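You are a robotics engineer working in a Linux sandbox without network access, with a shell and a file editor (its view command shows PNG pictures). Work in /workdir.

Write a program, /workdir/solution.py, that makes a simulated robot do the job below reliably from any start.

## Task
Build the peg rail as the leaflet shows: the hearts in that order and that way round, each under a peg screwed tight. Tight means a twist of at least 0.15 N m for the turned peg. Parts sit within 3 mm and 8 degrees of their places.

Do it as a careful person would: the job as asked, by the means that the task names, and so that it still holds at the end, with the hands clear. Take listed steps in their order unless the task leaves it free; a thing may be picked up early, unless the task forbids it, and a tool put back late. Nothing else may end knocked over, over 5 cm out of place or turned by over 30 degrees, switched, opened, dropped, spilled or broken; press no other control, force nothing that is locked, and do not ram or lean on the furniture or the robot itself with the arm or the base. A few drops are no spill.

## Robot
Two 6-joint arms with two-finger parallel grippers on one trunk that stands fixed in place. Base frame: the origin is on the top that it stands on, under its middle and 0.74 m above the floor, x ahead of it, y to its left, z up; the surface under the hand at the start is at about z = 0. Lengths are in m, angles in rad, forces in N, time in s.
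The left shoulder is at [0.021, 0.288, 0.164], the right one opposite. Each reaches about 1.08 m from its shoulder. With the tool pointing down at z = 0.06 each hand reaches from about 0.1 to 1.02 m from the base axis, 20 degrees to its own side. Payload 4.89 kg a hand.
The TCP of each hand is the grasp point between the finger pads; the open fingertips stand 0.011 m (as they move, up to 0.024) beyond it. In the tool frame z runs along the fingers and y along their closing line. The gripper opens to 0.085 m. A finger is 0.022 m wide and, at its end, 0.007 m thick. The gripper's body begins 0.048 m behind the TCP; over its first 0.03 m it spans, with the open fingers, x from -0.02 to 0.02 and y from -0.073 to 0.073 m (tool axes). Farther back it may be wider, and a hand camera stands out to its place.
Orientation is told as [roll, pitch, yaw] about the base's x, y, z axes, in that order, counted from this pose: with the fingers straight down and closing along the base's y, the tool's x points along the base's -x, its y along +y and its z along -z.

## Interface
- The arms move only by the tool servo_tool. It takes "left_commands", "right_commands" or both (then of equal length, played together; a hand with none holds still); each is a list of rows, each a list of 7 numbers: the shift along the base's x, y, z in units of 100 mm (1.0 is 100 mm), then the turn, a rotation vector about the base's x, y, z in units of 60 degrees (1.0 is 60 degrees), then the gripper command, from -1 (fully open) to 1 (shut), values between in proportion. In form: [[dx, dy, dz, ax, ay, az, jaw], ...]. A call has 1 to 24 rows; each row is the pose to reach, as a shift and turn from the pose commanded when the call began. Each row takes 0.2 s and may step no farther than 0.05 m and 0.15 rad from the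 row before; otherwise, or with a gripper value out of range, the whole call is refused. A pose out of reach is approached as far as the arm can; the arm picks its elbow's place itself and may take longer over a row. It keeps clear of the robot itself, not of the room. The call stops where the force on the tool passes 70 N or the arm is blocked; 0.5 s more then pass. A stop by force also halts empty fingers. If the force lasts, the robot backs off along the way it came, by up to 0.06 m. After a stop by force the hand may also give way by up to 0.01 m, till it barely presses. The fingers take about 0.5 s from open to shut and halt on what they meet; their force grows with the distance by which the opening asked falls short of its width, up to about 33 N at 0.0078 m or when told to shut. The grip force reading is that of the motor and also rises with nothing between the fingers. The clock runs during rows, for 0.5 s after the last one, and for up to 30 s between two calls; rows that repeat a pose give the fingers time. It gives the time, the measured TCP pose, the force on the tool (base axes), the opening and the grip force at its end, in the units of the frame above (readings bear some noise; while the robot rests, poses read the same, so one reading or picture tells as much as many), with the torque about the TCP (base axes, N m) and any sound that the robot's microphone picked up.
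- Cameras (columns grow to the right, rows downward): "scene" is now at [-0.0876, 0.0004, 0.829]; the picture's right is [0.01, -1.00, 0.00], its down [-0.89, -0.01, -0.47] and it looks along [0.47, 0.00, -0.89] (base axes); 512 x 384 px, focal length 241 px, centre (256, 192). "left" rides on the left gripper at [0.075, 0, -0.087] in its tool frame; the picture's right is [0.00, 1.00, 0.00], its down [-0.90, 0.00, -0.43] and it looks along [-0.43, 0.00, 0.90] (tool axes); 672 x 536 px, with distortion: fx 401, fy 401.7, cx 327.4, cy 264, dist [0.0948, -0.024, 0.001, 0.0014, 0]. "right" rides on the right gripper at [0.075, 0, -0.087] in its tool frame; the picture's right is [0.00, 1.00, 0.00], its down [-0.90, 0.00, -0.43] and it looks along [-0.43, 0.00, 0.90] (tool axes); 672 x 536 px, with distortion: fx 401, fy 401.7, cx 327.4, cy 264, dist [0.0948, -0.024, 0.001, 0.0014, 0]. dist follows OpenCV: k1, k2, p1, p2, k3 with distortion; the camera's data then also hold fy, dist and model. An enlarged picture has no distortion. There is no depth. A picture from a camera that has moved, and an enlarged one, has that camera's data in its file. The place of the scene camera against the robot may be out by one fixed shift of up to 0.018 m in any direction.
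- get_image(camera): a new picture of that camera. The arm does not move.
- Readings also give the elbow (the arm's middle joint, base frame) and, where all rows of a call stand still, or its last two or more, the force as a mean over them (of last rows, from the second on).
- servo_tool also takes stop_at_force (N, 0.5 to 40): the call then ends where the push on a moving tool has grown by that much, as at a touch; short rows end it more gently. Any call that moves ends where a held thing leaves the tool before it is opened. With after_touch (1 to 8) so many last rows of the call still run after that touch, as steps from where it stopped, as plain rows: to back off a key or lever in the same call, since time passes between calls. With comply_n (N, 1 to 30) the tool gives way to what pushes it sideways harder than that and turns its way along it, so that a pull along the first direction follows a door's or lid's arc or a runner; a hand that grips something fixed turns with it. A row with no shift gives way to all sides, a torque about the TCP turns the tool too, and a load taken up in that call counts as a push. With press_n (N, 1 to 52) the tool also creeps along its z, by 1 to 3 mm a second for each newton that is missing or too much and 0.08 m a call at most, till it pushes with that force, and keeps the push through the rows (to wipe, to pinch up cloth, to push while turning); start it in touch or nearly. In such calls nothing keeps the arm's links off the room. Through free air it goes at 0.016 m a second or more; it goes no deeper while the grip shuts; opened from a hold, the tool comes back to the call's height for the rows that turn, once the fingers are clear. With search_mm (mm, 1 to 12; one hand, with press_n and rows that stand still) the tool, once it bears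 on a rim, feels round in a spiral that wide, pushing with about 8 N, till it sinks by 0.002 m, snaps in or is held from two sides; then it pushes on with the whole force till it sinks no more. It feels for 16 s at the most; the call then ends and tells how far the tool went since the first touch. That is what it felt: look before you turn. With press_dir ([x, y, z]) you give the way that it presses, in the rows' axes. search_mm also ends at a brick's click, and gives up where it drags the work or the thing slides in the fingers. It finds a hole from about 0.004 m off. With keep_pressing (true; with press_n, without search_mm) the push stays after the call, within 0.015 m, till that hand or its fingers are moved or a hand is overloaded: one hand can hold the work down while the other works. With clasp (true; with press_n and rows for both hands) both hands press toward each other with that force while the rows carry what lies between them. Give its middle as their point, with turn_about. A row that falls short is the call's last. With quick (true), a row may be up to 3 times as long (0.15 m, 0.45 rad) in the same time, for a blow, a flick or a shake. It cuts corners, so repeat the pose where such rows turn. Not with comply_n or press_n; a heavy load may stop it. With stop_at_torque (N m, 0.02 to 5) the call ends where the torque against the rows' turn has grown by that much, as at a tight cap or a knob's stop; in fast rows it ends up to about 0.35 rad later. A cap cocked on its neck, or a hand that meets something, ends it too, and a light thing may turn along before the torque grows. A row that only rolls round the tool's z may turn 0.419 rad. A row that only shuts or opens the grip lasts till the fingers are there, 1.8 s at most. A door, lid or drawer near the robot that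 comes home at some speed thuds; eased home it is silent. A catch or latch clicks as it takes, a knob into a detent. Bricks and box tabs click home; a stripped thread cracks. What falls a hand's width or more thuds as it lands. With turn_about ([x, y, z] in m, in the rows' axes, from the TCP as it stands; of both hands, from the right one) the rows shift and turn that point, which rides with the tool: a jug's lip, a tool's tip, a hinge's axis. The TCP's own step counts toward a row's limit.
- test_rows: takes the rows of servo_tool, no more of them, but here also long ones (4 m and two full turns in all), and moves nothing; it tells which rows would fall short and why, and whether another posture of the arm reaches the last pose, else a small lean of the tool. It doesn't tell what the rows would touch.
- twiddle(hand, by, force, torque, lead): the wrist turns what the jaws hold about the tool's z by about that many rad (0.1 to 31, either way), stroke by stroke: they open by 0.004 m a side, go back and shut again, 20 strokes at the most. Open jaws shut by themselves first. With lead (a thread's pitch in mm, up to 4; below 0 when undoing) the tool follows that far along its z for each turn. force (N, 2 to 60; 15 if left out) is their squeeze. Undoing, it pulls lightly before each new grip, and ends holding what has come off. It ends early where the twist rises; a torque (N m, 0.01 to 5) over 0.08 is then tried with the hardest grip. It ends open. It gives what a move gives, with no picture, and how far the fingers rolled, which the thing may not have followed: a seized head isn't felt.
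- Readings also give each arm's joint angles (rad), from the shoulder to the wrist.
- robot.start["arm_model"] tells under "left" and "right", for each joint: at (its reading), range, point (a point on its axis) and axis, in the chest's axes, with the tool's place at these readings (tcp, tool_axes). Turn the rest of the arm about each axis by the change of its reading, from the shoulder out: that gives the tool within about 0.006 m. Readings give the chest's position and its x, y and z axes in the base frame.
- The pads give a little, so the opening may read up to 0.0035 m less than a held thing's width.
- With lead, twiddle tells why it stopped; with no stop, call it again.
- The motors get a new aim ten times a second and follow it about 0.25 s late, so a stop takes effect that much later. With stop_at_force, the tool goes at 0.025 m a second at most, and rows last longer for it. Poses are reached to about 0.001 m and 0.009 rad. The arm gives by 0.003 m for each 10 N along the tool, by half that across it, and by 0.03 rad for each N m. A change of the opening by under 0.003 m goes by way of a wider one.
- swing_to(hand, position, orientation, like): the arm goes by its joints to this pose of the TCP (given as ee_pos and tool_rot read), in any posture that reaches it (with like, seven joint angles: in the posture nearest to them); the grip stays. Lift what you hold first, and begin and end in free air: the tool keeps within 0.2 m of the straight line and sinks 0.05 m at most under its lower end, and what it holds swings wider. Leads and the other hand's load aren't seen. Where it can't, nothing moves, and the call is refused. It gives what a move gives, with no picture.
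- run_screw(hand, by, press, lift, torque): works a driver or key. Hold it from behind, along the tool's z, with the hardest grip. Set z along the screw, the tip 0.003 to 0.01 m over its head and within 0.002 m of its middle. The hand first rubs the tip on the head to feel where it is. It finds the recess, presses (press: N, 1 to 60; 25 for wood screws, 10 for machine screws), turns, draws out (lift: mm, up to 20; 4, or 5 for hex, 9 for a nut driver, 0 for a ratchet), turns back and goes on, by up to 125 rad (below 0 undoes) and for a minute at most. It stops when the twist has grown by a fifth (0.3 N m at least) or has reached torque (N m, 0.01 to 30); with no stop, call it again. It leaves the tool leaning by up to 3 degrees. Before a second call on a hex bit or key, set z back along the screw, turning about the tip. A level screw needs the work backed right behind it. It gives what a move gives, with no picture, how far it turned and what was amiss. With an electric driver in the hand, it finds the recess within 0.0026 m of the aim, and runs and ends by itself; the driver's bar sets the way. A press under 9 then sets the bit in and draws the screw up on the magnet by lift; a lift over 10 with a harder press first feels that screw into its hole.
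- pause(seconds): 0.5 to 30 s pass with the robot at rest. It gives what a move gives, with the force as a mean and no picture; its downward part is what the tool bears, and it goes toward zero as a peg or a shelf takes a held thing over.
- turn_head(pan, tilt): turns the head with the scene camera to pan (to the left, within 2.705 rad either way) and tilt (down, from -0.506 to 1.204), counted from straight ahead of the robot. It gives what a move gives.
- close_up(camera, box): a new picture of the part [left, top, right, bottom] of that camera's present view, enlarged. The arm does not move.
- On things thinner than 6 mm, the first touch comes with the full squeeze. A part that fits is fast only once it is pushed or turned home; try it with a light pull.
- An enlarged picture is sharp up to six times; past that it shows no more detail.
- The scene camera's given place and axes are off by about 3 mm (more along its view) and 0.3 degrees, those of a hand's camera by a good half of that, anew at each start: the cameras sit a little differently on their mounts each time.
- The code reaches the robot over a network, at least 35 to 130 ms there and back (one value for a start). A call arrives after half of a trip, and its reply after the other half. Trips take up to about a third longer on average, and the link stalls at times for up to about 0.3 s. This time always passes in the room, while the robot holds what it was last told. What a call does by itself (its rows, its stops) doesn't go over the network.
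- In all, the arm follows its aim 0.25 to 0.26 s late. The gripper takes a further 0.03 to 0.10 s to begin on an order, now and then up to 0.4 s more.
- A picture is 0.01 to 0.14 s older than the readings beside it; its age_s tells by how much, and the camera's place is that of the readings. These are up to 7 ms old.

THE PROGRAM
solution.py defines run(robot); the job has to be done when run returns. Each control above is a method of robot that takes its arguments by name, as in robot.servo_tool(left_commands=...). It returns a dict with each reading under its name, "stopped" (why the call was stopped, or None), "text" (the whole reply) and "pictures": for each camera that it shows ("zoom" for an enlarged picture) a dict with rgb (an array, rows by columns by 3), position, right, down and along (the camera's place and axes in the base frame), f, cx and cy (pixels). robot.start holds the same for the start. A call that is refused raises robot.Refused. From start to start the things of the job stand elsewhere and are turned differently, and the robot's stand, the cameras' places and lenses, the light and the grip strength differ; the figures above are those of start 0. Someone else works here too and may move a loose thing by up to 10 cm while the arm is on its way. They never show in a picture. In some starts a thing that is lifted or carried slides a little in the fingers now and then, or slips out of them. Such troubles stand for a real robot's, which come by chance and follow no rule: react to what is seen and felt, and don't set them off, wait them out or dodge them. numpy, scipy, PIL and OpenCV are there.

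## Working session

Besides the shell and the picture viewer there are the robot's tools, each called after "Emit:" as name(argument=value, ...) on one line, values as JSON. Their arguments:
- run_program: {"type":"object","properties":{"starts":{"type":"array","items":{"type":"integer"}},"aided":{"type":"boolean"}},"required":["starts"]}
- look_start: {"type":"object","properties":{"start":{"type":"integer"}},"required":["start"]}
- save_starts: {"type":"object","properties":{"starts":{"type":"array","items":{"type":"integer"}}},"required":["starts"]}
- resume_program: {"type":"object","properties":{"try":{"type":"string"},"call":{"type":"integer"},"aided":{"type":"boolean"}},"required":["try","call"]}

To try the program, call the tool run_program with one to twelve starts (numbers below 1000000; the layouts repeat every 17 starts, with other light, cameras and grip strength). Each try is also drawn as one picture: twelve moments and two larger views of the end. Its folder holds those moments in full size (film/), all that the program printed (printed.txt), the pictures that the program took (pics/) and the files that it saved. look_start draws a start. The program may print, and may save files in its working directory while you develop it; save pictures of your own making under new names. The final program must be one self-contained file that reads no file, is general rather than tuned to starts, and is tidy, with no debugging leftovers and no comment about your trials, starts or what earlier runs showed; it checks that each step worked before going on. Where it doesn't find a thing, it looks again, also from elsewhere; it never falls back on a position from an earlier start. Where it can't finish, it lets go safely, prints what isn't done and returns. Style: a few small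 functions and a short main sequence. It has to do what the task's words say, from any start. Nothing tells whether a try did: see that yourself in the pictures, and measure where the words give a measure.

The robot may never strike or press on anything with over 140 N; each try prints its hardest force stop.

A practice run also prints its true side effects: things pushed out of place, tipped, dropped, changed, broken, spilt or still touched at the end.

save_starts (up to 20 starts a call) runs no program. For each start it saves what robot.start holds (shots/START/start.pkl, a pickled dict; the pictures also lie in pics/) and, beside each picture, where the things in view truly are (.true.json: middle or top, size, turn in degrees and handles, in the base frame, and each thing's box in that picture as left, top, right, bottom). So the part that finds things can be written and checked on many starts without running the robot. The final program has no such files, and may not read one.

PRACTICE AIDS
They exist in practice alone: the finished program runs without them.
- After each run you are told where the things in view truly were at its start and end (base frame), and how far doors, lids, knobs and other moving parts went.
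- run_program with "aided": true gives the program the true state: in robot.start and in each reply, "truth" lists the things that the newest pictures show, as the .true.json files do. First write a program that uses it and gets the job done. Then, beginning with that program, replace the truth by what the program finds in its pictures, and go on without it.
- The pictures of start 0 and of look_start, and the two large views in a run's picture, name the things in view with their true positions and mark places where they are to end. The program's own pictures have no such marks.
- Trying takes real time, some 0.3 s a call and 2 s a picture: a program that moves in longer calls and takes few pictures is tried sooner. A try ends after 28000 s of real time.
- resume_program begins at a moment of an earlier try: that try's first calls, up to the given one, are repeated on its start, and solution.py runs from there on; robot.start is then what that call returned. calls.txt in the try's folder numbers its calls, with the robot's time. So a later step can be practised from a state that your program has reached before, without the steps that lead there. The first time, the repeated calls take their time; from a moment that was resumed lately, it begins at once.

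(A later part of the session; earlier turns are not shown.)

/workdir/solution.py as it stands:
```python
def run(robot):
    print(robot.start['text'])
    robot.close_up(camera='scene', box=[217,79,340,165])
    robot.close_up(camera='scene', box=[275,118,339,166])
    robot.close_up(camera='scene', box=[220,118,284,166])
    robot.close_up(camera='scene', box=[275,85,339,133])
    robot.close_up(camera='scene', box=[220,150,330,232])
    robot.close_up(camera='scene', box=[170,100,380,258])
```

Emit:
run_program(starts=[0], aided=true)

```text
start 0: the program ran to its end; ended at 1 s after 6 calls; force stops 0; side effects: none; picture: runs/002_start0/film.png
truly, at the start (base frame, m): red rail heart middle [0.398, -0.016, 0.026], turned 5.0 degrees; teal rail heart middle [0.445, 0.105, 0.026], turned -42.0 degrees; yellow rail heart middle [0.222, -0.077, 0.026], turned -110.0 degrees; purple rail heart middle [0.231, 0.159, 0.026], turned 118.0 degrees; turned peg middle [0.343, 0.199, 0.048], turned 159.0 degrees; turned peg middle [0.426, -0.081, 0.048], turned 132.0 degrees; turned peg middle [0.457, -0.165, 0.048], turned -139.0 degrees; turned peg middle [0.338, -0.332, 0.048], turned 175.0 degrees; peg rail leaflet middle [0.597, -0.065, 0.133], turned -90.0 degrees; art brush middle [0.643, 0.477, 0.125], turned -155.0 degrees; art brush middle [0.632, 0.484, 0.126], turned -152.0 degrees; rail jig board middle [0.35, -0.065, 0.016], turned -90.0 degrees; white rail middle [0.31, -0.065, 0.038], turned -90.0 degrees; art brush middle [0.632, 0.502, 0.126], turned 159.0 degrees; thread spool middle [0.66, -0.615, 0.022], turned 90.0 degrees; blue sock middle [0.349, 0.395, 0.004], its own corners (two of the hem, then the upper outer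 ends) [[0.208, 0.433, 0.005], [0.341, 0.33, 0.005], [0.501, 0.402, 0.006], [0.474, 0.452, 0.007]], the middle of its top edge [0.321, 0.4, 0.001], 100% lying open
truly, at the end (base frame, m): red rail heart middle [0.398, -0.016, 0.026], turned 5.0 degrees; teal rail heart middle [0.445, 0.105, 0.026], turned -42.0 degrees; yellow rail heart middle [0.222, -0.077, 0.026], turned -110.0 degrees; purple rail heart middle [0.231, 0.159, 0.026], turned 118.0 degrees; turned peg middle [0.343, 0.199, 0.048], turned 159.0 degrees; turned peg middle [0.426, -0.081, 0.048], turned 132.0 degrees; turned peg middle [0.457, -0.165, 0.048], turned -139.0 degrees; turned peg middle [0.338, -0.332, 0.048], turned 175.0 degrees; peg rail leaflet middle [0.597, -0.065, 0.133], turned -90.0 degrees; art brush middle [0.643, 0.477, 0.125], turned -155.0 degrees; art brush middle [0.632, 0.484, 0.126], turned -152.0 degrees; rail jig board middle [0.35, -0.065, 0.016], turned -90.0 degrees; white rail middle [0.31, -0.065, 0.038], turned -90.0 degrees; art brush middle [0.632, 0.502, 0.126], turned 159.0 degrees; thread spool middle [0.66, -0.615, 0.022], turned 90.0 degrees; blue sock middle [0.349, 0.395, 0.004], its own corners (two of the hem, then the upper outer ends) [[0.208, 0.433, 0.005], [0.341, 0.33, 0.005], [0.501, 0.402, 0.006], [0.474, 0.452, 0.007]], the middle of its top edge [0.321, 0.4, 0.001], 100% lying open
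t: 0.0
left_ee_pos: [0.5442, 0.1367, 0.2894]
left_tool_rot: [0.0, 0.0, 0.002]
left_ft_force: [-0.6, 0.8, 0.2]
left_wrist_torque: [-0.01, 0.0, 0.01]
left_grip_width: 0.0854
left_gripper_force: 0.0
left_joint angles: [0.288, 0.133, 0.0, 1.576, 1.709, 1.571, 0.29]
left_elbow: [0.1124, 0.3933, 0.5832]
right_ee_pos: [0.5906, -0.3443, 0.34]
right_tool_rot: [0.0, 0.0, 0.0]
right_ft_force: [-0.7, -1.0, 0.8]
right_wrist_torque: [-0.05, -0.03, 0.01]
right_grip_width: 0.0854
right_gripper_force: 0.0
right_joint angles: [-0.112, 0.063, 0.0, 1.524, 1.587, 1.571, -0.112]
right_elbow: [0.0898, -0.4192, 0.5853]
chest position: [-0.0001, -0.0001, 0.1642]
chest axes: [[1.0, 0.0004, 0.0], [-0.0004, 1.0, 0.0], [0.0, 0.0, 1.0]]
head pan, tilt: [0.005, 1.087]
```

```bash
cd /workdir; ls -R runs/002_start0; cat runs/002_start0/calls.txt; cat runs/002_start0/pics/001*.json; python3 -c "
from PIL import Image; import glob
for f in sorted(glob.glob('runs/002_start0/pics/*.png')): print(f, Image.open(f).size)"
```

```text
runs/002_start0:
calls.txt
film
film.png
pics
printed.txt
solution.py

runs/002_start0/film:
00_0s.png
01_0s.png
02_0s.png
03_0s.png
04_0s.png
05_0s.png
06_1s.png
07_1s.png
08_1s.png
09_1s.png
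10_1s.png
11_1s.png

runs/002_start0/pics:
000_left.json
000_left.png
000_right.json
000_right.png
000_scene.json
000_scene.png
001_zoom.json
001_zoom.png
002_zoom.json
002_zoom.png
003_zoom.json
003_zoom.png
004_zoom.json
004_zoom.png
005_zoom.json
005_zoom.png
006_zoom.json
006_zoom.png
1 0.1 s close_up
2 0.2 s close_up
3 0.3 s close_up
4 0.4 s close_up
5 0.5 s close_up
6 0.6 s close_up
{"position": [-0.0876, 0.0004, 0.829], "right": [0.006, -1.0, 0.0], "down": [-0.8851, -0.0053, -0.4653], "along": [0.4653, 0.0028, -0.8851], "f": 1001.6, "cx": 162.3, "cy": 483.4, "age_s": 0.036}runs/002_start0/pics/000_left.png (672, 536)
runs/002_start0/pics/000_right.png (672, 536)
runs/002_start0/pics/000_scene.png (512, 384)
runs/002_start0/pics/001_zoom.png (512, 384)
runs/002_start0/pics/002_zoom.png (512, 384)
runs/002_start0/pics/003_zoom.png (512, 384)
runs/002_start0/pics/004_zoom.png (512, 384)
runs/002_start0/pics/005_zoom.png (512, 384)
runs/002_start0/pics/006_zoom.png (512, 384)
```

View /workdir/runs/002_start0/film.png

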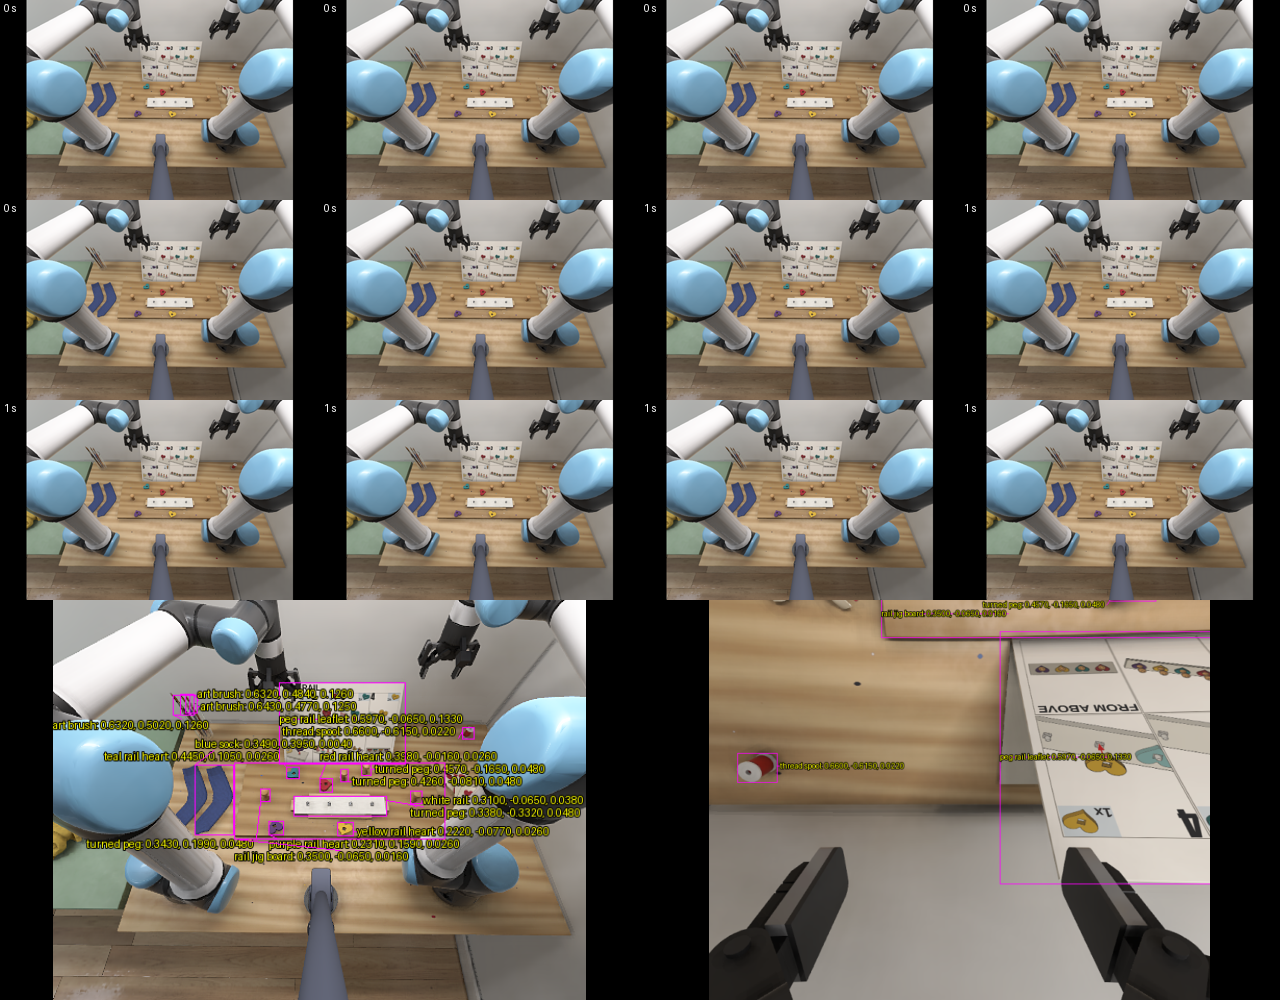

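```bash
cd /workdir; cat > mont.py <<'E'
import sys
from PIL import Image, ImageDraw
def mont(files,out,cols=3,w=None):
    ims=[Image.open(f).convert('RGB') for f in files]
    if w: ims=[i.resize((w,int(i.height*w/i.width)),Image.LANCZOS) for i in ims]
    W=max(i.width for i in ims);H=max(i.height for i in ims)
    rows=(len(ims)+cols-1)//cols
    M=Image.new('RGB',(W*cols,H*rows))
    d=ImageDraw.Draw(M)
    for k,i in enumerate(ims):
        M.paste(i,(W*(k%cols),H*(k//cols)))
        d.text((W*(k%cols)+2,H*(k//cols)+2),'/'.join(files[k].split('/')[-3:]).replace('/pics','').replace('.png',''),fill=(255,0,255))
    M.save(out)
if __name__=='__main__':
    mont(sys.argv[4:],sys.argv[1],int(sys.argv[2]),int(sys.argv[3]) or None)
E
python3 mont.py m.png 2 768 runs/002_start0/pics/00[1-6]_zoom.png
```

```text
(no output)
```

View /workdir/m.png

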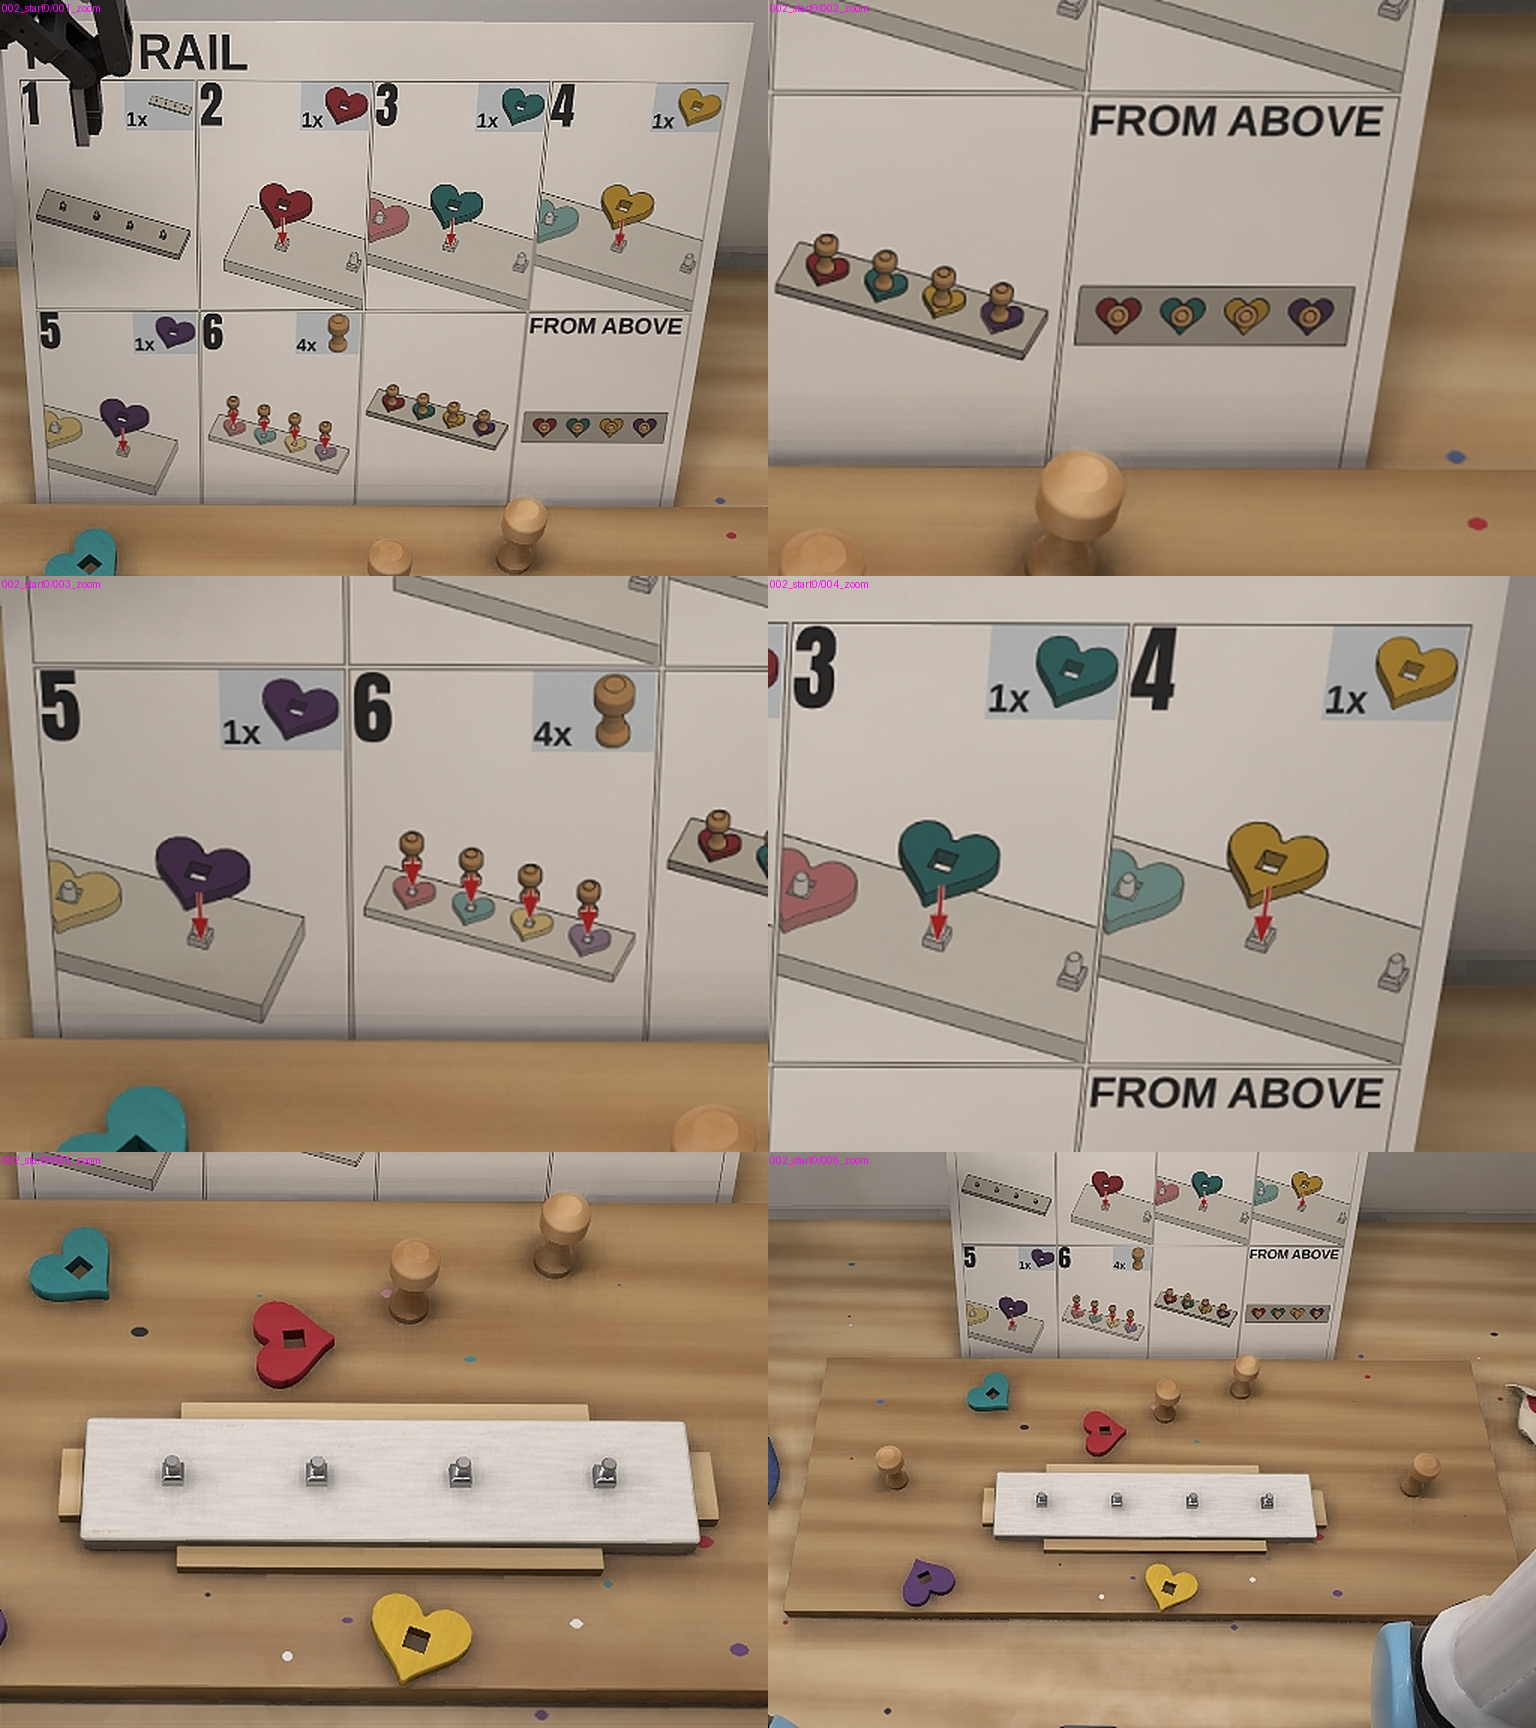

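```bash
cd /workdir; mkdir -p dev; cat > dev/lib0.py <<'E'
import numpy as np, cv2, pickle
from scipy.spatial.transform import Rotation as Rot
DOWN = np.diag([-1.0, 1.0, -1.0])
def Rz(a): return Rot.from_rotvec([0,0,a]).as_matrix()
def Ry(a): return Rot.from_rotvec([0,a,0]).as_matrix()
def Rx(a): return Rot.from_rotvec([a,0,0]).as_matrix()
class Hand:
    def __init__(s, robot, side, st):
        s.robot, s.side, s.st = robot, side, st
        s.jaw = -1.0
    @property
    def r(s): return s.st['r']
    def get(s,k): return np.array(s.r[f'{s.side}_{k}'])
    @property
    def pos(s): return s.get('ee_pos')
    @property
    def R(s): return Rot.from_euler('xyz', s.get('tool_rot')).as_matrix()
    def call(s, name, **k):
        r = getattr(s.robot, name)(**k)
        if 'left_ee_pos' in r: s.st['r'] = r
        return r
    def rows(s, p=None, R=None, jaw=None, step=0.04, n=1, yaw=None):
        d = np.zeros(3) if p is None else np.array(p) - s.pos
        w = np.zeros(3) if R is None else Rot.from_matrix(R @ s.R.T).as_rotvec()
        if jaw is not None: s.jaw = jaw
        n = int(max(n, np.ceil(np.linalg.norm(d)/step), np.ceil(np.linalg.norm(w)/0.14)))
        return [[*(d*k/n*10), *(w*k/n/(np.pi/3)), s.jaw] for k in range(1, n+1)]
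    def move(s, p=None, R=None, jaw=None, step=0.04, n=1, **k):
        rows = s.rows(p,R,jaw,step,n)
        while len(rows) > 24:
            s.call('servo_tool', **{s.side+'_commands': [list(map(float,x)) for x in rows[:22]]}, **k)
            rows = s.rows(p,R,jaw,step,1)
        return s.call('servo_tool', **{s.side+'_commands': [list(map(float,x)) for x in rows]}, **k)
    def show(s, tag=''):
        print(tag, 't',s.r['t'],'pos', s.pos, 'rot', s.get('tool_rot'), 'F', s.get('ft_force'), 'T', s.get('wrist_torque'), 'w', s.get('grip_width'), 'gf', s.get('gripper_force'), 'stop', s.r['stopped'])
def jaw_for(w): return float(np.clip(1 - 2*w/0.085, -1, 1))
def truth(r, name):
    t = r['truth']
    if isinstance(t, dict): t = t.get('things', t)
    return [x for x in t if name in x['name']]
E
cat dev/lib0.py > solution.py; cat >> solution.py <<'E'
def run(robot):
    st = {'r': robot.start}
    print(type(robot.start['truth']), str(robot.start['truth'])[:300])
    L = Hand(robot,'left',st); Rr = Hand(robot,'right',st)
    r = L.move([0.33,0.0,0.30], np.eye(3)); L.show()
    print(r.keys(), list(r['pictures'].keys())); print(r['text'])
    robot.get_image(camera='left')
    L.move([0.33,-0.03,0.12], np.eye(3)); L.show()
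    r=robot.get_image(camera='left'); print(r.keys())
    L.move([0.31,-0.0275,0.085], np.eye(3)); L.show()
    robot.get_image(camera='left')
    robot.close_up(camera='left', box=[271,270,383,360])
    L.move([0.398,-0.016,0.13], np.eye(3)); 
    L.move([0.398,-0.016,0.11], np.eye(3)); L.show()
    robot.get_image(camera='left')
    robot.close_up(camera='left', box=[200,150,450,350])
    L.move([0.30,0.199,0.13], np.eye(3))
    L.move([0.343,0.199,0.11], np.eye(3)); L.show()
    robot.get_image(camera='left')
    robot.close_up(camera='left', box=[200,170,450,370])
    L.move([0.30,0.28,0.12], np.eye(3))
    for w in [0.085,0.07,0.06,0.05,0.04,0.03,0.02,0.0]:
        L.move([0.26,0.26,0.07], np.eye(3), jaw=jaw_for(w), n=4); L.show(f'w {w}')
        L.move([0.26,0.26,0.02], np.eye(3), stop_at_force=3); L.show('  touch')
    L.move([0.26,0.26,0.12], np.eye(3))
    robot.get_image(camera='left')
E
```

```text
(no output)
```

Emit:
run_program(starts=[0], aided=true)

```text
start 0: the program ran to its end; ended at 41 s after 34 calls; force stops 0; side effects: none; picture: runs/003_start0/film.png
truly, at the start (base frame, m): red rail heart middle [0.398, -0.016, 0.026], turned 5.0 degrees; teal rail heart middle [0.445, 0.105, 0.026], turned -42.0 degrees; yellow rail heart middle [0.222, -0.077, 0.026], turned -110.0 degrees; purple rail heart middle [0.231, 0.159, 0.026], turned 118.0 degrees; turned peg middle [0.343, 0.199, 0.048], turned 159.0 degrees; turned peg middle [0.426, -0.081, 0.048], turned 132.0 degrees; turned peg middle [0.457, -0.165, 0.048], turned -139.0 degrees; turned peg middle [0.338, -0.332, 0.048], turned 175.0 degrees; peg rail leaflet middle [0.597, -0.065, 0.133], turned -90.0 degrees; art brush middle [0.643, 0.477, 0.125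], turned -155.0 degrees; art brush middle [0.632, 0.484, 0.126], turned -152.0 degrees; rail jig board middle [0.35, -0.065, 0.016], turned -90.0 degrees; white rail middle [0.31, -0.065, 0.038], turned -90.0 degrees; art brush middle [0.632, 0.502, 0.126], turned 159.0 degrees; thread spool middle [0.66, -0.615, 0.022], turned 90.0 degrees; blue sock middle [0.349, 0.395, 0.004], its own corners (two of the hem, then the upper outer ends) [[0.208, 0.433, 0.005], [0.341, 0.33, 0.005], [0.501, 0.402, 0.006], [0.474, 0.452, 0.007]], the middle of its top edge [0.321, 0.4, 0.001], 100% lying open
truly, at the end (base frame, m): red rail heart middle [0.398, -0.017, 0.026], turned 5.0 degrees; teal rail heart middle [0.445, 0.105, 0.026], turned -42.0 degrees; yellow rail heart middle [0.222, -0.077, 0.026], turned -110.0 degrees; purple rail heart middle [0.231, 0.159, 0.026], turned 118.0 degrees; turned peg middle [0.343, 0.199, 0.048], turned 159.0 degrees; turned peg middle [0.426, -0.081, 0.048], turned 132.0 degrees; turned peg middle [0.457, -0.165, 0.048], turned -139.0 degrees; turned peg middle [0.338, -0.332, 0.048], turned 175.0 degrees; blue sock middle [0.349, 0.395, 0.004], its own corners (two of the hem, then the upper outer ends) [[0.208, 0.433, 0.005], [0.341, 0.33, 0.005], [0.501, 0.402, 0.006], [0.474, 0.452, 0.007]], the middle of its top edge [0.321, 0.4, 0.001], 100% lying open; blue sock middle [0.349, 0.49, 0.004], its own corners (two of the hem, then the upper outer ends) [[0.208, 0.528, 0.005], [0.341, 0.425, 0.005], [0.501, 0.497, 0.006], [0.474, 0.547, 0.007]], the middle of its top edge [0.32, 0.495, 0.001], 100% lying open; white rail middle [0.31, -0.065, 0.038], turned -90.0 degrees; rail jig board middle [0.35, -0.065, 0.016], turned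 -90.0 degrees; peg rail leaflet middle [0.597, -0.065, 0.133], turned -90.0 degrees; thread spool middle [0.66, -0.615, 0.022], turned 90.0 degrees; art brush middle [0.632, 0.484, 0.126], turned -152.0 degrees; art brush middle [0.643, 0.477, 0.125], turned -155.0 degrees
 row's line, as far along as the tool got
w 0.06 t 20.8 pos [0.2595 0.2594 0.0699] rot [0.002 0.    0.   ] F [ 0.8  0.4 -0.4] T [ 0.   -0.02 -0.04] w 0.0605 gf 0.0 stop None
  touch t 23.1 pos [0.2604 0.2605 0.0398] rot [0. 0. 0.] F [0.8 1.1 0.6] T [-0.04  0.    0.03] w 0.0605 gf 0.1 stop stopped in row 2 (left hand): the force on the tool changed by as much as was asked; the commanded pose now lies on the row's line, as far along as the tool got
w 0.05 t 24.5 pos [0.2593 0.2594 0.0701] rot [0.    0.    0.002] F [ 0.5 -0.2  0.3] T [0. 0. 0.] w 0.0505 gf 0.0 stop None
  touch t 26.5 pos [0.2592 0.2605 0.042 ] rot [0. 0. 0.] F [ 0.3 -0.6  1.5] T [-0.05 -0.03  0.  ] w 0.0502 gf 0.3 stop stopped in row 2 (left hand): the force on the tool changed by as much as was asked; the commanded pose now lies on the row's line, as far along as the tool got
w 0.04 t 27.9 pos [0.2606 0.2595 0.0695] rot [0. 0. 0.] F [-0.2 -0.4  0.4] T [-0.01 -0.01  0.01] w 0.0399 gf 0.0 stop None
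  touch t 29.9 pos [0.26   0.2594 0.0435] rot [0.    0.002 0.   ] F [0.7 0.3 2. ] T [-0.02 -0.02 -0.01] w 0.0399 gf 0.1 stop stopped in row 2 (left hand): the force on the tool changed by as much as was asked; the commanded pose now lies on the row's line, as far along as the tool got
w 0.03 t 31.4 pos [0.2603 0.2606 0.0696] rot [-0.002 -0.002  0.   ] F [-0.9 -0.2 -0.1] T [0.   0.01 0.  ] w 0.0299 gf 0.1 stop None
  touch t 33.4 pos [0.2605 0.2599 0.0443] rot [0. 0. 0.] F [-0.2  0.   0.9] T [0. 0. 0.] w 0.0299 gf 0.0 stop stopped in row 2 (left hand): the force on the tool changed by as much as was asked; the commanded pose now lies on the row's line, as far along as the tool got
w 0.02 t 34.8 pos [0.2597 0.2598 0.0701] rot [ 0.    -0.002  0.002] F [0.1 0.1 0.7] T [ 0.    0.01 -0.04] w 0.0198 gf 0.0 stop None
  touch t 36.8 pos [0.2595 0.2599 0.0451] rot [0.    0.    0.002] F [-0.4  0.   1.4] T [ 0.01 -0.01  0.01] w 0.0198 gf 0.0 stop stopped in row 2 (left hand): the force on the tool changed by as much as was asked; the commanded pose now lies on the row's line, as far along as the tool got
w 0.0 t 38.2 pos [0.2611 0.2603 0.0701] rot [0.    0.    0.002] F [-0.1  0.6  0. ] T [0.03 0.01 0.  ] w 0.0 gf 25.3 stop None
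  touch t 40.1 pos [0.2603 0.2604 0.0449] rot [0.    0.002 0.002] F [ 0.1 -0.7  0.4] T [ 0.03  0.01 -0.04] w 0.0 gf 25.7 stop stopped in row 2 (left hand): the force on the tool changed by as much as was asked; the commanded pose now lies on the row's line, as far along as the tool got
```

```bash
cd /workdir; cut -c1-200 runs/003_start0/printed.txt | head -50; ls runs/003_start0/pics | grep png | tr '\n' ' '; cat runs/003_start0/calls.txt | head -20
```

```text
<class 'list'> [{'name': 'red rail heart', 'centre': [0.398, -0.016, 0.026], 'size': [0.052, 0.044, 0.01], 'yaw': 5.0, 'tilt': 0, 'foot_top_z': [0.021, 0.031]}, {'name': 'teal rail heart', 'centre': [
 t 2.1 pos [ 3.279e-01 -2.000e-04  3.011e-01] rot [ 0.    -0.002  0.002] F [-0.6 -0.3  0.7] T [ 0.01 -0.02 -0.01] w 0.0854 gf 0.1 stop None
dict_keys(['stopped', 'text', 't', 'left_ee_pos', 'left_tool_rot', 'left_ft_force', 'left_wrist_torque', 'left_grip_width', 'left_gripper_force', 'left_joint angles', 'left_elbow', 'right_ee_pos', 'ri
t: 2.1
left_ee_pos: [0.3279, -0.0002, 0.3011]
left_tool_rot: [0.0, -0.002, 0.002]
left_ft_force: [-0.6, -0.3, 0.7]
left_wrist_torque: [0.01, -0.02, -0.01]
left_grip_width: 0.0854
left_gripper_force: 0.1
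left_joint angles: [0.731, -0.023, 0.0, 1.71, 1.689, 1.573, 0.733]
left_elbow: [0.0482, 0.4211, 0.5894]
right_ee_pos: [0.5905, -0.3442, 0.34]
right_tool_rot: [0.0, 0.0, 0.0]
right_ft_force: [-0.6, 0.1, 0.5]
right_wrist_torque: [0.03, 0.01, -0.02]
right_grip_width: 0.0854
right_gripper_force: 0.1
right_joint angles: [-0.112, 0.063, 0.0, 1.524, 1.587, 1.571, -0.112]
right_elbow: [0.0898, -0.4192, 0.5853]
left joints allow a turn about the tool's z of: [3.665, -2.269]
chest position: [-0.0001, -0.0001, 0.1642]
chest axes: [[1.0, 0.0, 0.0], [0.0, 1.0, 0.0], [0.0, 0.0, 1.0]]
head pan, tilt: [0.005, 1.087]
 t 3.8 pos [ 0.3326 -0.0301  0.119 ] rot [0.002 0.002 0.   ] F [0.7 0.8 0.6] T [ 0.04  0.01 -0.02] w 0.0854 gf 0.1 stop None
dict_keys(['stopped', 'text', 'taken', 'truth', 'pictures'])
 t 5.0 pos [ 0.3099 -0.0277  0.0847] rot [0.    0.    0.002] F [ 0.1  0.5 -0.3] T [0.02 0.04 0.03] w 0.0854 gf 0.0 stop None
 t 7.2 pos [ 0.3975 -0.0156  0.1094] rot [-0.002  0.     0.002] F [0.6 0.3 0.2] T [-0.03  0.01  0.02] w 0.0854 gf 0.1 stop None
 t 10.2 pos [0.3425 0.1983 0.1102] rot [0.011 0.003 0.   ] F [ 0.3 -1.6 -0.4] T [ 0.   -0.01  0.01] w 0.0854 gf 0.2 stop None
w 0.085 t 13.2 pos [0.2596 0.2594 0.0694] rot [ 0.001 -0.004  0.   ] F [-0.6 -0.4 -0.4] T [0.   0.01 0.02] w 0.0854 gf 0.1 stop None
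  touch t 15.7 pos [0.2602 0.2604 0.0317] rot [-0.003 -0.002  0.   ] F [-0.5  0.   2. ] T [-0.08  0.02  0.03] w 0.0854 gf 0.1 stop stopped in row 2 (left hand): the force on the tool changed by as muc
w 0.07 t 17.1 pos [0.2594 0.2607 0.0704] rot [0.003 0.003 0.   ] F [ 1.3 -0.2 -0.4] T [0.   0.02 0.01] w 0.0705 gf 0.2 stop None
  touch t 19.4 pos [0.2609 0.2595 0.0372] rot [0.001 0.003 0.   ] F [0.  0.1 1.9] T [-0.07  0.   -0.01] w 0.0705 gf 0.4 stop stopped in row 2 (left hand): the force on the tool changed by as much as w
w 0.06 t 20.8 pos [0.2595 0.2594 0.0699] rot [0.002 0.    0.   ] F [ 0.8  0.4 -0.4] T [ 0.   -0.02 -0.04] w 0.0605 gf 0.0 stop None
  touch t 23.1 pos [0.2604 0.2605 0.0398] rot [0. 0. 0.] F [0.8 1.1 0.6] T [-0.04  0.    0.03] w 0.0605 gf 0.1 stop stopped in row 2 (left hand): the force on the tool changed by as much as was asked;
w 0.05 t 24.5 pos [0.2593 0.2594 0.0701] rot [0.    0.    0.002] F [ 0.5 -0.2  0.3] T [0. 0. 0.] w 0.0505 gf 0.0 stop None
  touch t 26.5 pos [0.2592 0.2605 0.042 ] rot [0. 0. 0.] F [ 0.3 -0.6  1.5] T [-0.05 -0.03  0.  ] w 0.0502 gf 0.3 stop stopped in row 2 (left hand): the force on the tool changed by as much as was ask
w 0.04 t 27.9 pos [0.2606 0.2595 0.0695] rot [0. 0. 0.] F [-0.2 -0.4  0.4] T [-0.01 -0.01  0.01] w 0.0399 gf 0.0 stop None
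  touch t 29.9 pos [0.26   0.2594 0.0435] rot [0.    0.002 0.   ] F [0.7 0.3 2. ] T [-0.02 -0.02 -0.01] w 0.0399 gf 0.1 stop stopped in row 2 (left hand): the force on the tool changed by as much as w
w 0.03 t 31.4 pos [0.2603 0.2606 0.0696] rot [-0.002 -0.002  0.   ] F [-0.9 -0.2 -0.1] T [0.   0.01 0.  ] w 0.0299 gf 0.1 stop None
  touch t 33.4 pos [0.2605 0.2599 0.0443] rot [0. 0. 0.] F [-0.2  0.   0.9] T [0. 0. 0.] w 0.0299 gf 0.0 stop stopped in row 2 (left hand): the force on the tool changed by as much as was asked; the c
w 0.02 t 34.8 pos [0.2597 0.2598 0.0701] rot [ 0.    -0.002  0.002] F [0.1 0.1 0.7] T [ 0.    0.01 -0.04] w 0.0198 gf 0.0 stop None
  touch t 36.8 pos [0.2595 0.2599 0.0451] rot [0.    0.    0.002] F [-0.4  0.   1.4] T [ 0.01 -0.01  0.01] w 0.0198 gf 0.0 stop stopped in row 2 (left hand): the force on the tool changed by as much a
w 0.0 t 38.2 pos [0.2611 0.2603 0.0701] rot [0.    0.    0.002] F [-0.1  0.6  0. ] T [0.03 0.01 0.  ] w 0.0 gf 25.3 stop None
  touch t 40.1 pos [0.2603 0.2604 0.0449] rot [0.    0.002 0.002] F [ 0.1 -0.7  0.4] T [ 0.03  0.01 -0.04] w 0.0 gf 25.7 stop stopped in row 2 (left hand): the force on the tool changed by as much as 
000_left.png 000_right.png 000_scene.png 002_left.png 004_left.png 006_left.png 008_zoom.png 011_left.png 012_zoom.png 016_left.png 017_zoom.png 041_left.png 1 2.1 s servo_tool
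2 2.2 s get_image
3 3.8 s servo_tool
4 3.9 s get_image
5 5.0 s servo_tool
6 5.0 s get_image
7 5.2 s close_up
8 6.4 s servo_tool
9 7.2 s servo_tool
10 7.3 s get_image
11 7.4 s close_up
12 9.2 s servo_tool
13 10.2 s servo_tool
14 10.3 s get_image
15 10.4 s close_up
16 11.8 s servo_tool
17 13.2 s servo_tool
18 15.7 s servo_tool
19 17.1 s servo_tool
20 19.4 s servo_tool
```

```bash
cd /workdir; python3 mont.py m.png 3 0 runs/003_start0/pics/{002_left,004_left,006_left,008_zoom,011_left,012_zoom,016_left,017_zoom,041_left}.png; cat runs/003_start0/pics/008_zoom.json
```

```text
{"position": [0.2339, -0.0279, 0.1725], "right": [-0.0012, 1.0, 0.0003], "down": [0.9027, 0.001, 0.4303], "along": [0.4303, 0.0007, -0.9027], "f": 2411.2, "cx": 338.5, "cy": -35.6, "age_s": 0.051}
```

View /workdir/m.png

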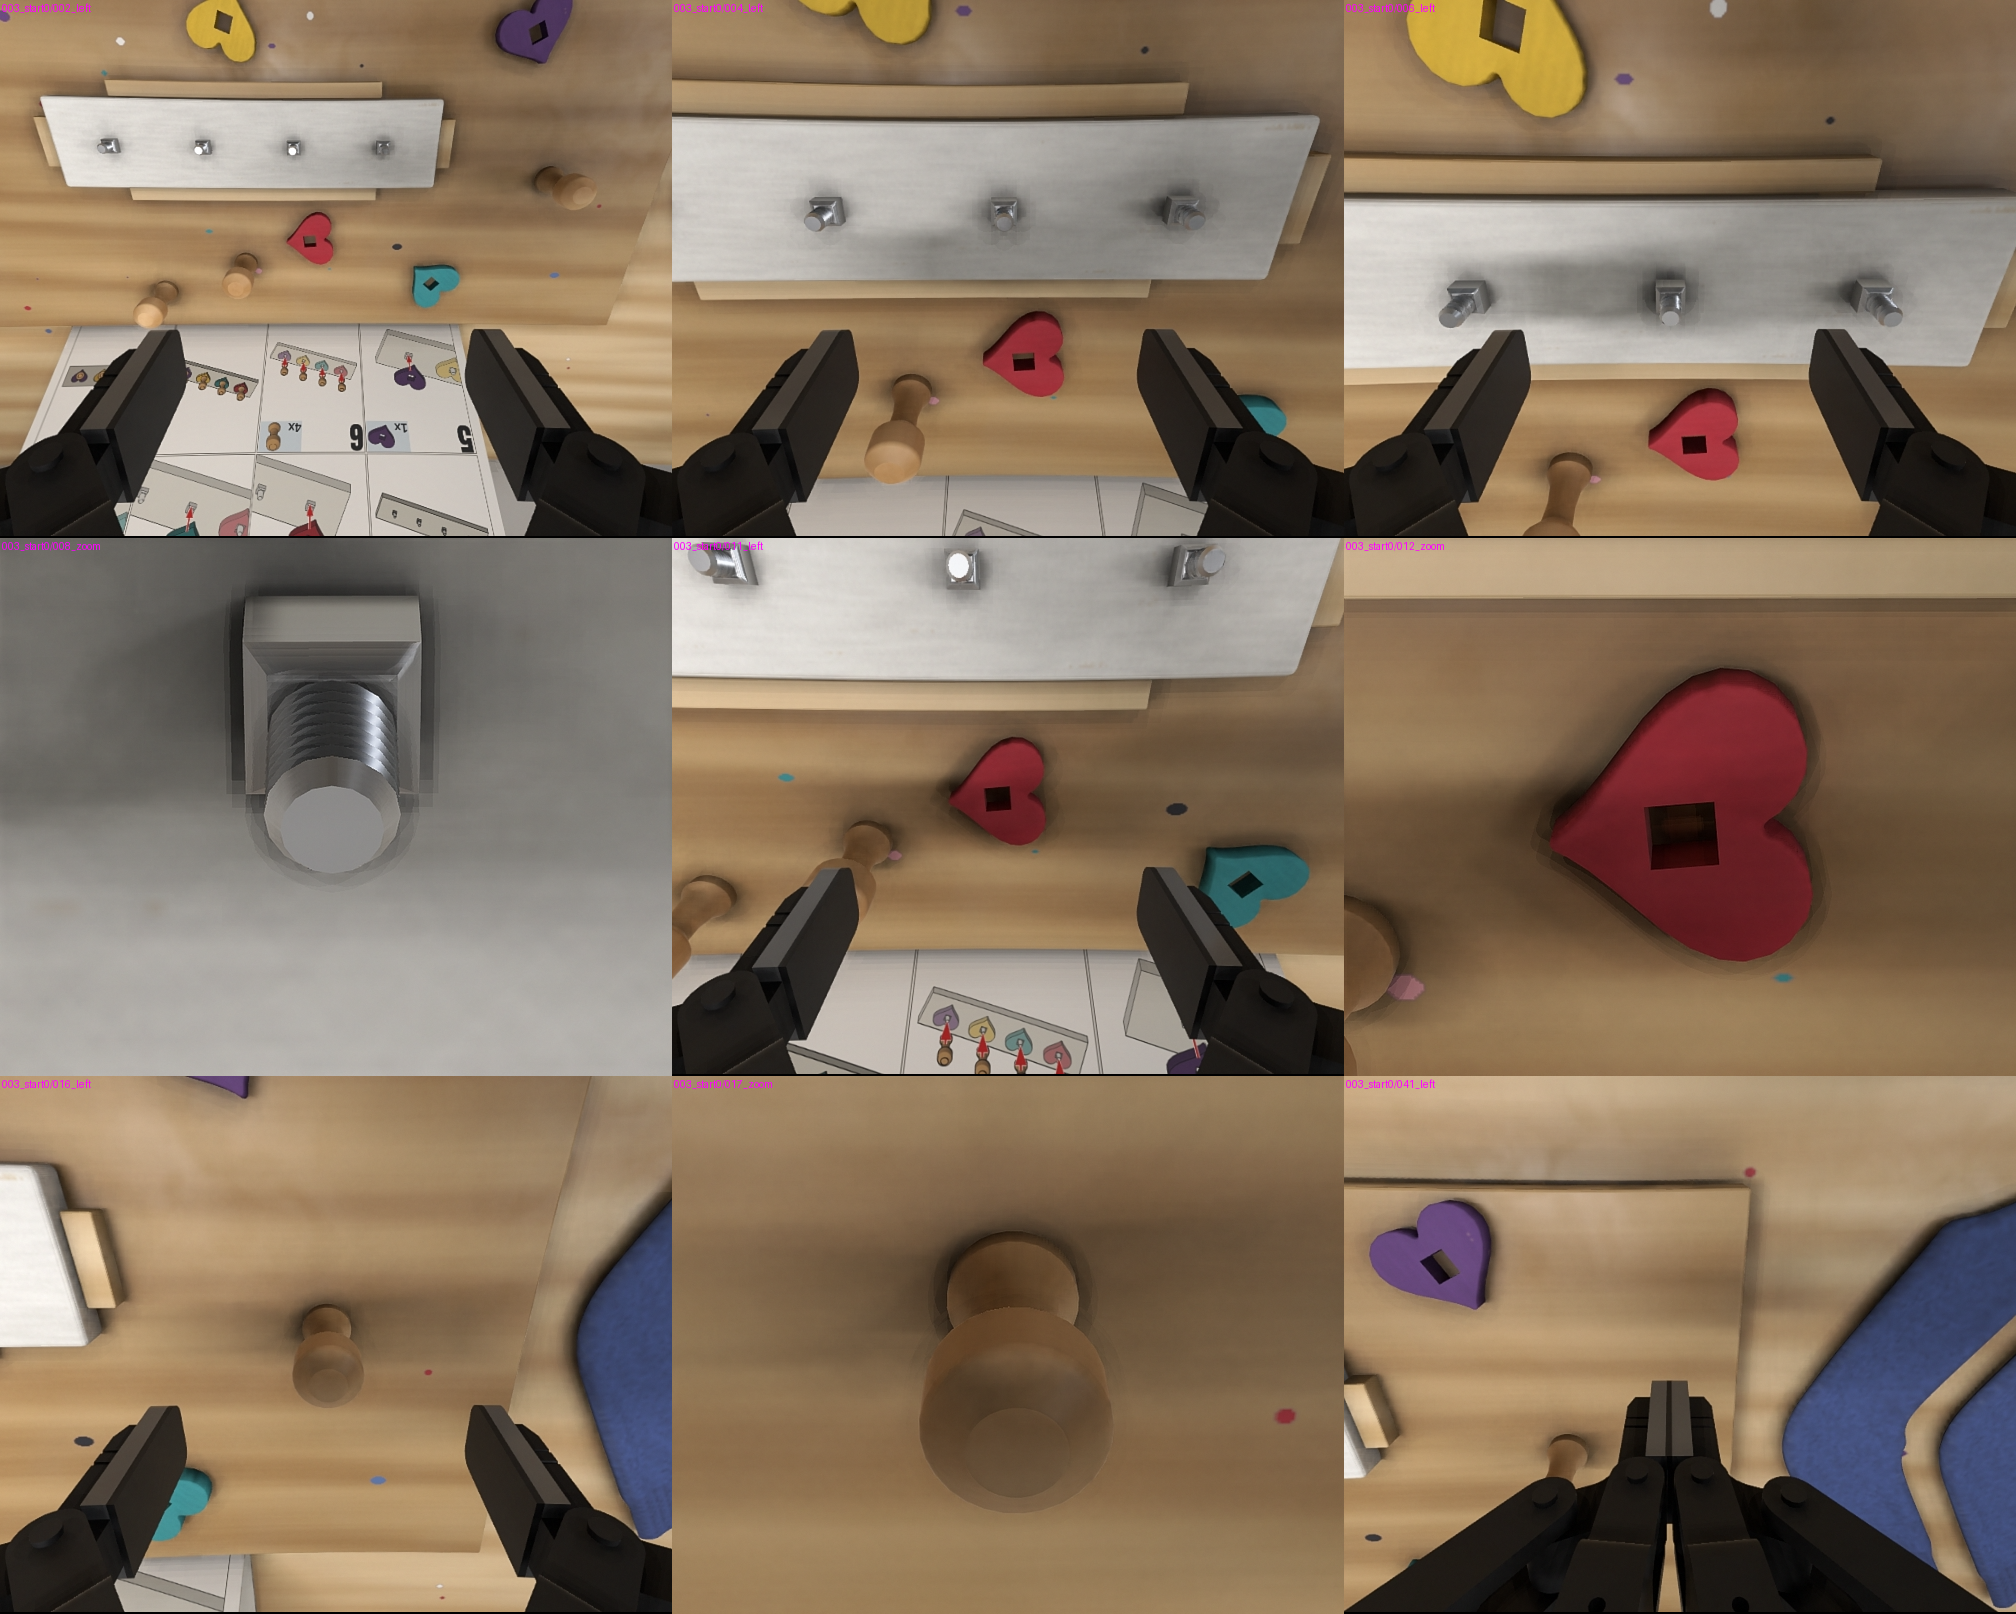

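```bash
cd /workdir; cat > dev/cam.py <<'E'
import numpy as np, cv2, json
from PIL import Image
def load(p):
    p=p.replace('.png','')
    d=json.load(open(p+'.json'))
    for k in ['position','right','down','along','dist']:
        if k in d: d[k]=np.array(d[k],float)
    d['rgb']=np.array(Image.open(p+'.png').convert('RGB'))
    return d
def axes(p): return np.array([p['right'],p['down'],p['along']])
def K(p): return np.array([[p['f'],0,p['cx']],[0,p.get('fy',p['f']),p['cy']],[0,0,1]])
def project(p,X):
    X=np.asarray(X,float); c=(X-p['position'])@axes(p).T
    x,y=c[...,0]/c[...,2],c[...,1]/c[...,2]
    if 'dist' in p:
        k1,k2,p1,p2,k3=p['dist']; r2=x*x+y*y; g=1+k1*r2+k2*r2*r2+k3*r2**3
        x,y=x*g+2*p1*x*y+p2*(r2+2*x*x), y*g+p1*(r2+2*y*y)+2*p2*x*y
    return np.stack([p['f']*x+p['cx'],p.get('fy',p['f'])*y+p['cy']],-1)
def ray(p,uv):
    uv=np.asarray(uv,float).reshape(-1,1,2)
    n=cv2.undistortPoints(uv,K(p),p.get('dist',np.zeros(5))).reshape(-1,2)
    return np.c_[n,np.ones(len(n))]@axes(p)
def onplane(p,uv,z):
    d=ray(p,uv); return p['position']+d*((z-p['position'][2])/d[:,2])[:,None]
def tri(ps,uvs):
    A=np.zeros((3,3));b=np.zeros(3)
    for p,uv in zip(ps,uvs):
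        d=ray(p,uv)[0];d/=np.linalg.norm(d);M=np.eye(3)-np.outer(d,d);A+=M;b+=M@p['position']
    return np.linalg.solve(A,b)
def rectify(p,c,z,half,res):
    g=np.arange(-half,half,res)+res/2
    X=np.stack([c[0]-g[:,None]+0*g[None,:],c[1]-g[None,:]+0*g[:,None],z+0*g[:,None]*g[None,:]],-1)
    uv=project(p,X).astype(np.float32)
    return cv2.remap(p['rgb'],uv[...,0]-0.5,uv[...,1]-0.5,cv2.INTER_LINEAR)
E
python3 -c "
import sys; sys.path.insert(0,'dev')
from cam import *
np.set_printoptions(precision=4,suppress=True)
P='runs/003_start0/pics/'
a,b,c,z,d=[load(P+n) for n in ['002_left','004_left','006_left','008_zoom','011_left']]
print(tri([a,b,c,d],[(292.5,151),(331,223),(326,318),(286,566-538)]))
print(tri([a,b,c,d],[(384,147),(1197-672,222),(1892-1344,316),(1212-672,560-538)]))
print(tri([a,b,c,d],[(200,150),(813-672,222),(1450-1344,317),(699-672,561-538)]))
top=0.056
print('top',onplane(z,[(281,830-538),(384,830-538),(332,786-538),(332,873-538)],top))
for zz in [0.053,0.054,0.0545]: print('shank',onplane(z,[(265,812-538),(400,812-538),(332,756-538)],zz))
for zz in [0.038,0.039,0.04,0.041,0.042,0.043,0.044,0.045]: print(zz,'foot',onplane(z,[(246,597-538),(419,597-538),(243,641-538),(422,641-538),(268,675-538),(397,675-538)],zz).ravel())
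print('rail corners', tri([a,b],[(443,100),(1319-672,116)]), tri([a,b,c],[(433,187),(1267-672,277),(1968-1344,365)]))
print(onplane(a,[(443,100),(433,187),(41,97),(68,185)],0.039))
h=load(P+'012_zoom')
Image.fromarray(rectify(h,[0.398,-0.016],0.031,0.04,0.0001)).save('m.png')
"

```

```text
[ 0.3109 -0.0286  0.0546]
[0.3094 0.0458 0.0554]
[ 0.311  -0.1037  0.0537]
top [[ 0.3102 -0.0311  0.056 ]
 [ 0.3102 -0.0252  0.056 ]
 [ 0.3072 -0.0282  0.056 ]
 [ 0.3131 -0.0282  0.056 ]]
shank [[ 0.3109 -0.0321  0.053 ]
 [ 0.3109 -0.0242  0.053 ]
 [ 0.3071 -0.0282  0.053 ]]
shank [[ 0.3103 -0.032   0.054 ]
 [ 0.3103 -0.0242  0.054 ]
 [ 0.3065 -0.0282  0.054 ]]
shank [[ 0.31   -0.032   0.0545]
 [ 0.31   -0.0242  0.0545]
 [ 0.3062 -0.0282  0.0545]]
0.038 foot [ 0.3046 -0.0336  0.038   0.3046 -0.0227  0.038   0.3078 -0.0339  0.038
  0.3078 -0.0225  0.038   0.3103 -0.0323  0.038   0.3102 -0.024   0.038 ]
0.039 foot [ 0.3041 -0.0336  0.039   0.3041 -0.0228  0.039   0.3072 -0.0338  0.039
  0.3072 -0.0225  0.039   0.3097 -0.0323  0.039   0.3097 -0.0241  0.039 ]
0.04 foot [ 0.3036 -0.0335  0.04    0.3036 -0.0228  0.04    0.3067 -0.0338  0.04
  0.3067 -0.0226  0.04    0.3091 -0.0322  0.04    0.3091 -0.0241  0.04  ]
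0.041 foot [ 0.303  -0.0335  0.041   0.303  -0.0228  0.041   0.3061 -0.0337  0.041
  0.3061 -0.0226  0.041   0.3085 -0.0322  0.041   0.3085 -0.0241  0.041 ]
0.042 foot [ 0.3025 -0.0334  0.042   0.3025 -0.0229  0.042   0.3056 -0.0337  0.042
  0.3056 -0.0226  0.042   0.308  -0.0322  0.042   0.308  -0.0242  0.042 ]
0.043 foot [ 0.302  -0.0334  0.043   0.302  -0.0229  0.043   0.305  -0.0336  0.043
  0.305  -0.0227  0.043   0.3074 -0.0321  0.043   0.3074 -0.0242  0.043 ]
0.044 foot [ 0.3015 -0.0334  0.044   0.3015 -0.0229  0.044   0.3045 -0.0336  0.044
  0.3045 -0.0227  0.044   0.3068 -0.0321  0.044   0.3068 -0.0242  0.044 ]
0.045 foot [ 0.3009 -0.0333  0.045   0.3009 -0.023   0.045   0.3039 -0.0335  0.045
  0.3039 -0.0228  0.045   0.3063 -0.0321  0.045   0.3063 -0.0242  0.045 ]
rail corners [0.2753 0.0924 0.0352] [0.3453 0.0937 0.0348]
[[ 0.2751  0.0914  0.039 ]
 [ 0.3445  0.0924  0.039 ]
 [ 0.2761 -0.2225  0.039 ]
 [ 0.3446 -0.2224  0.039 ]]
```

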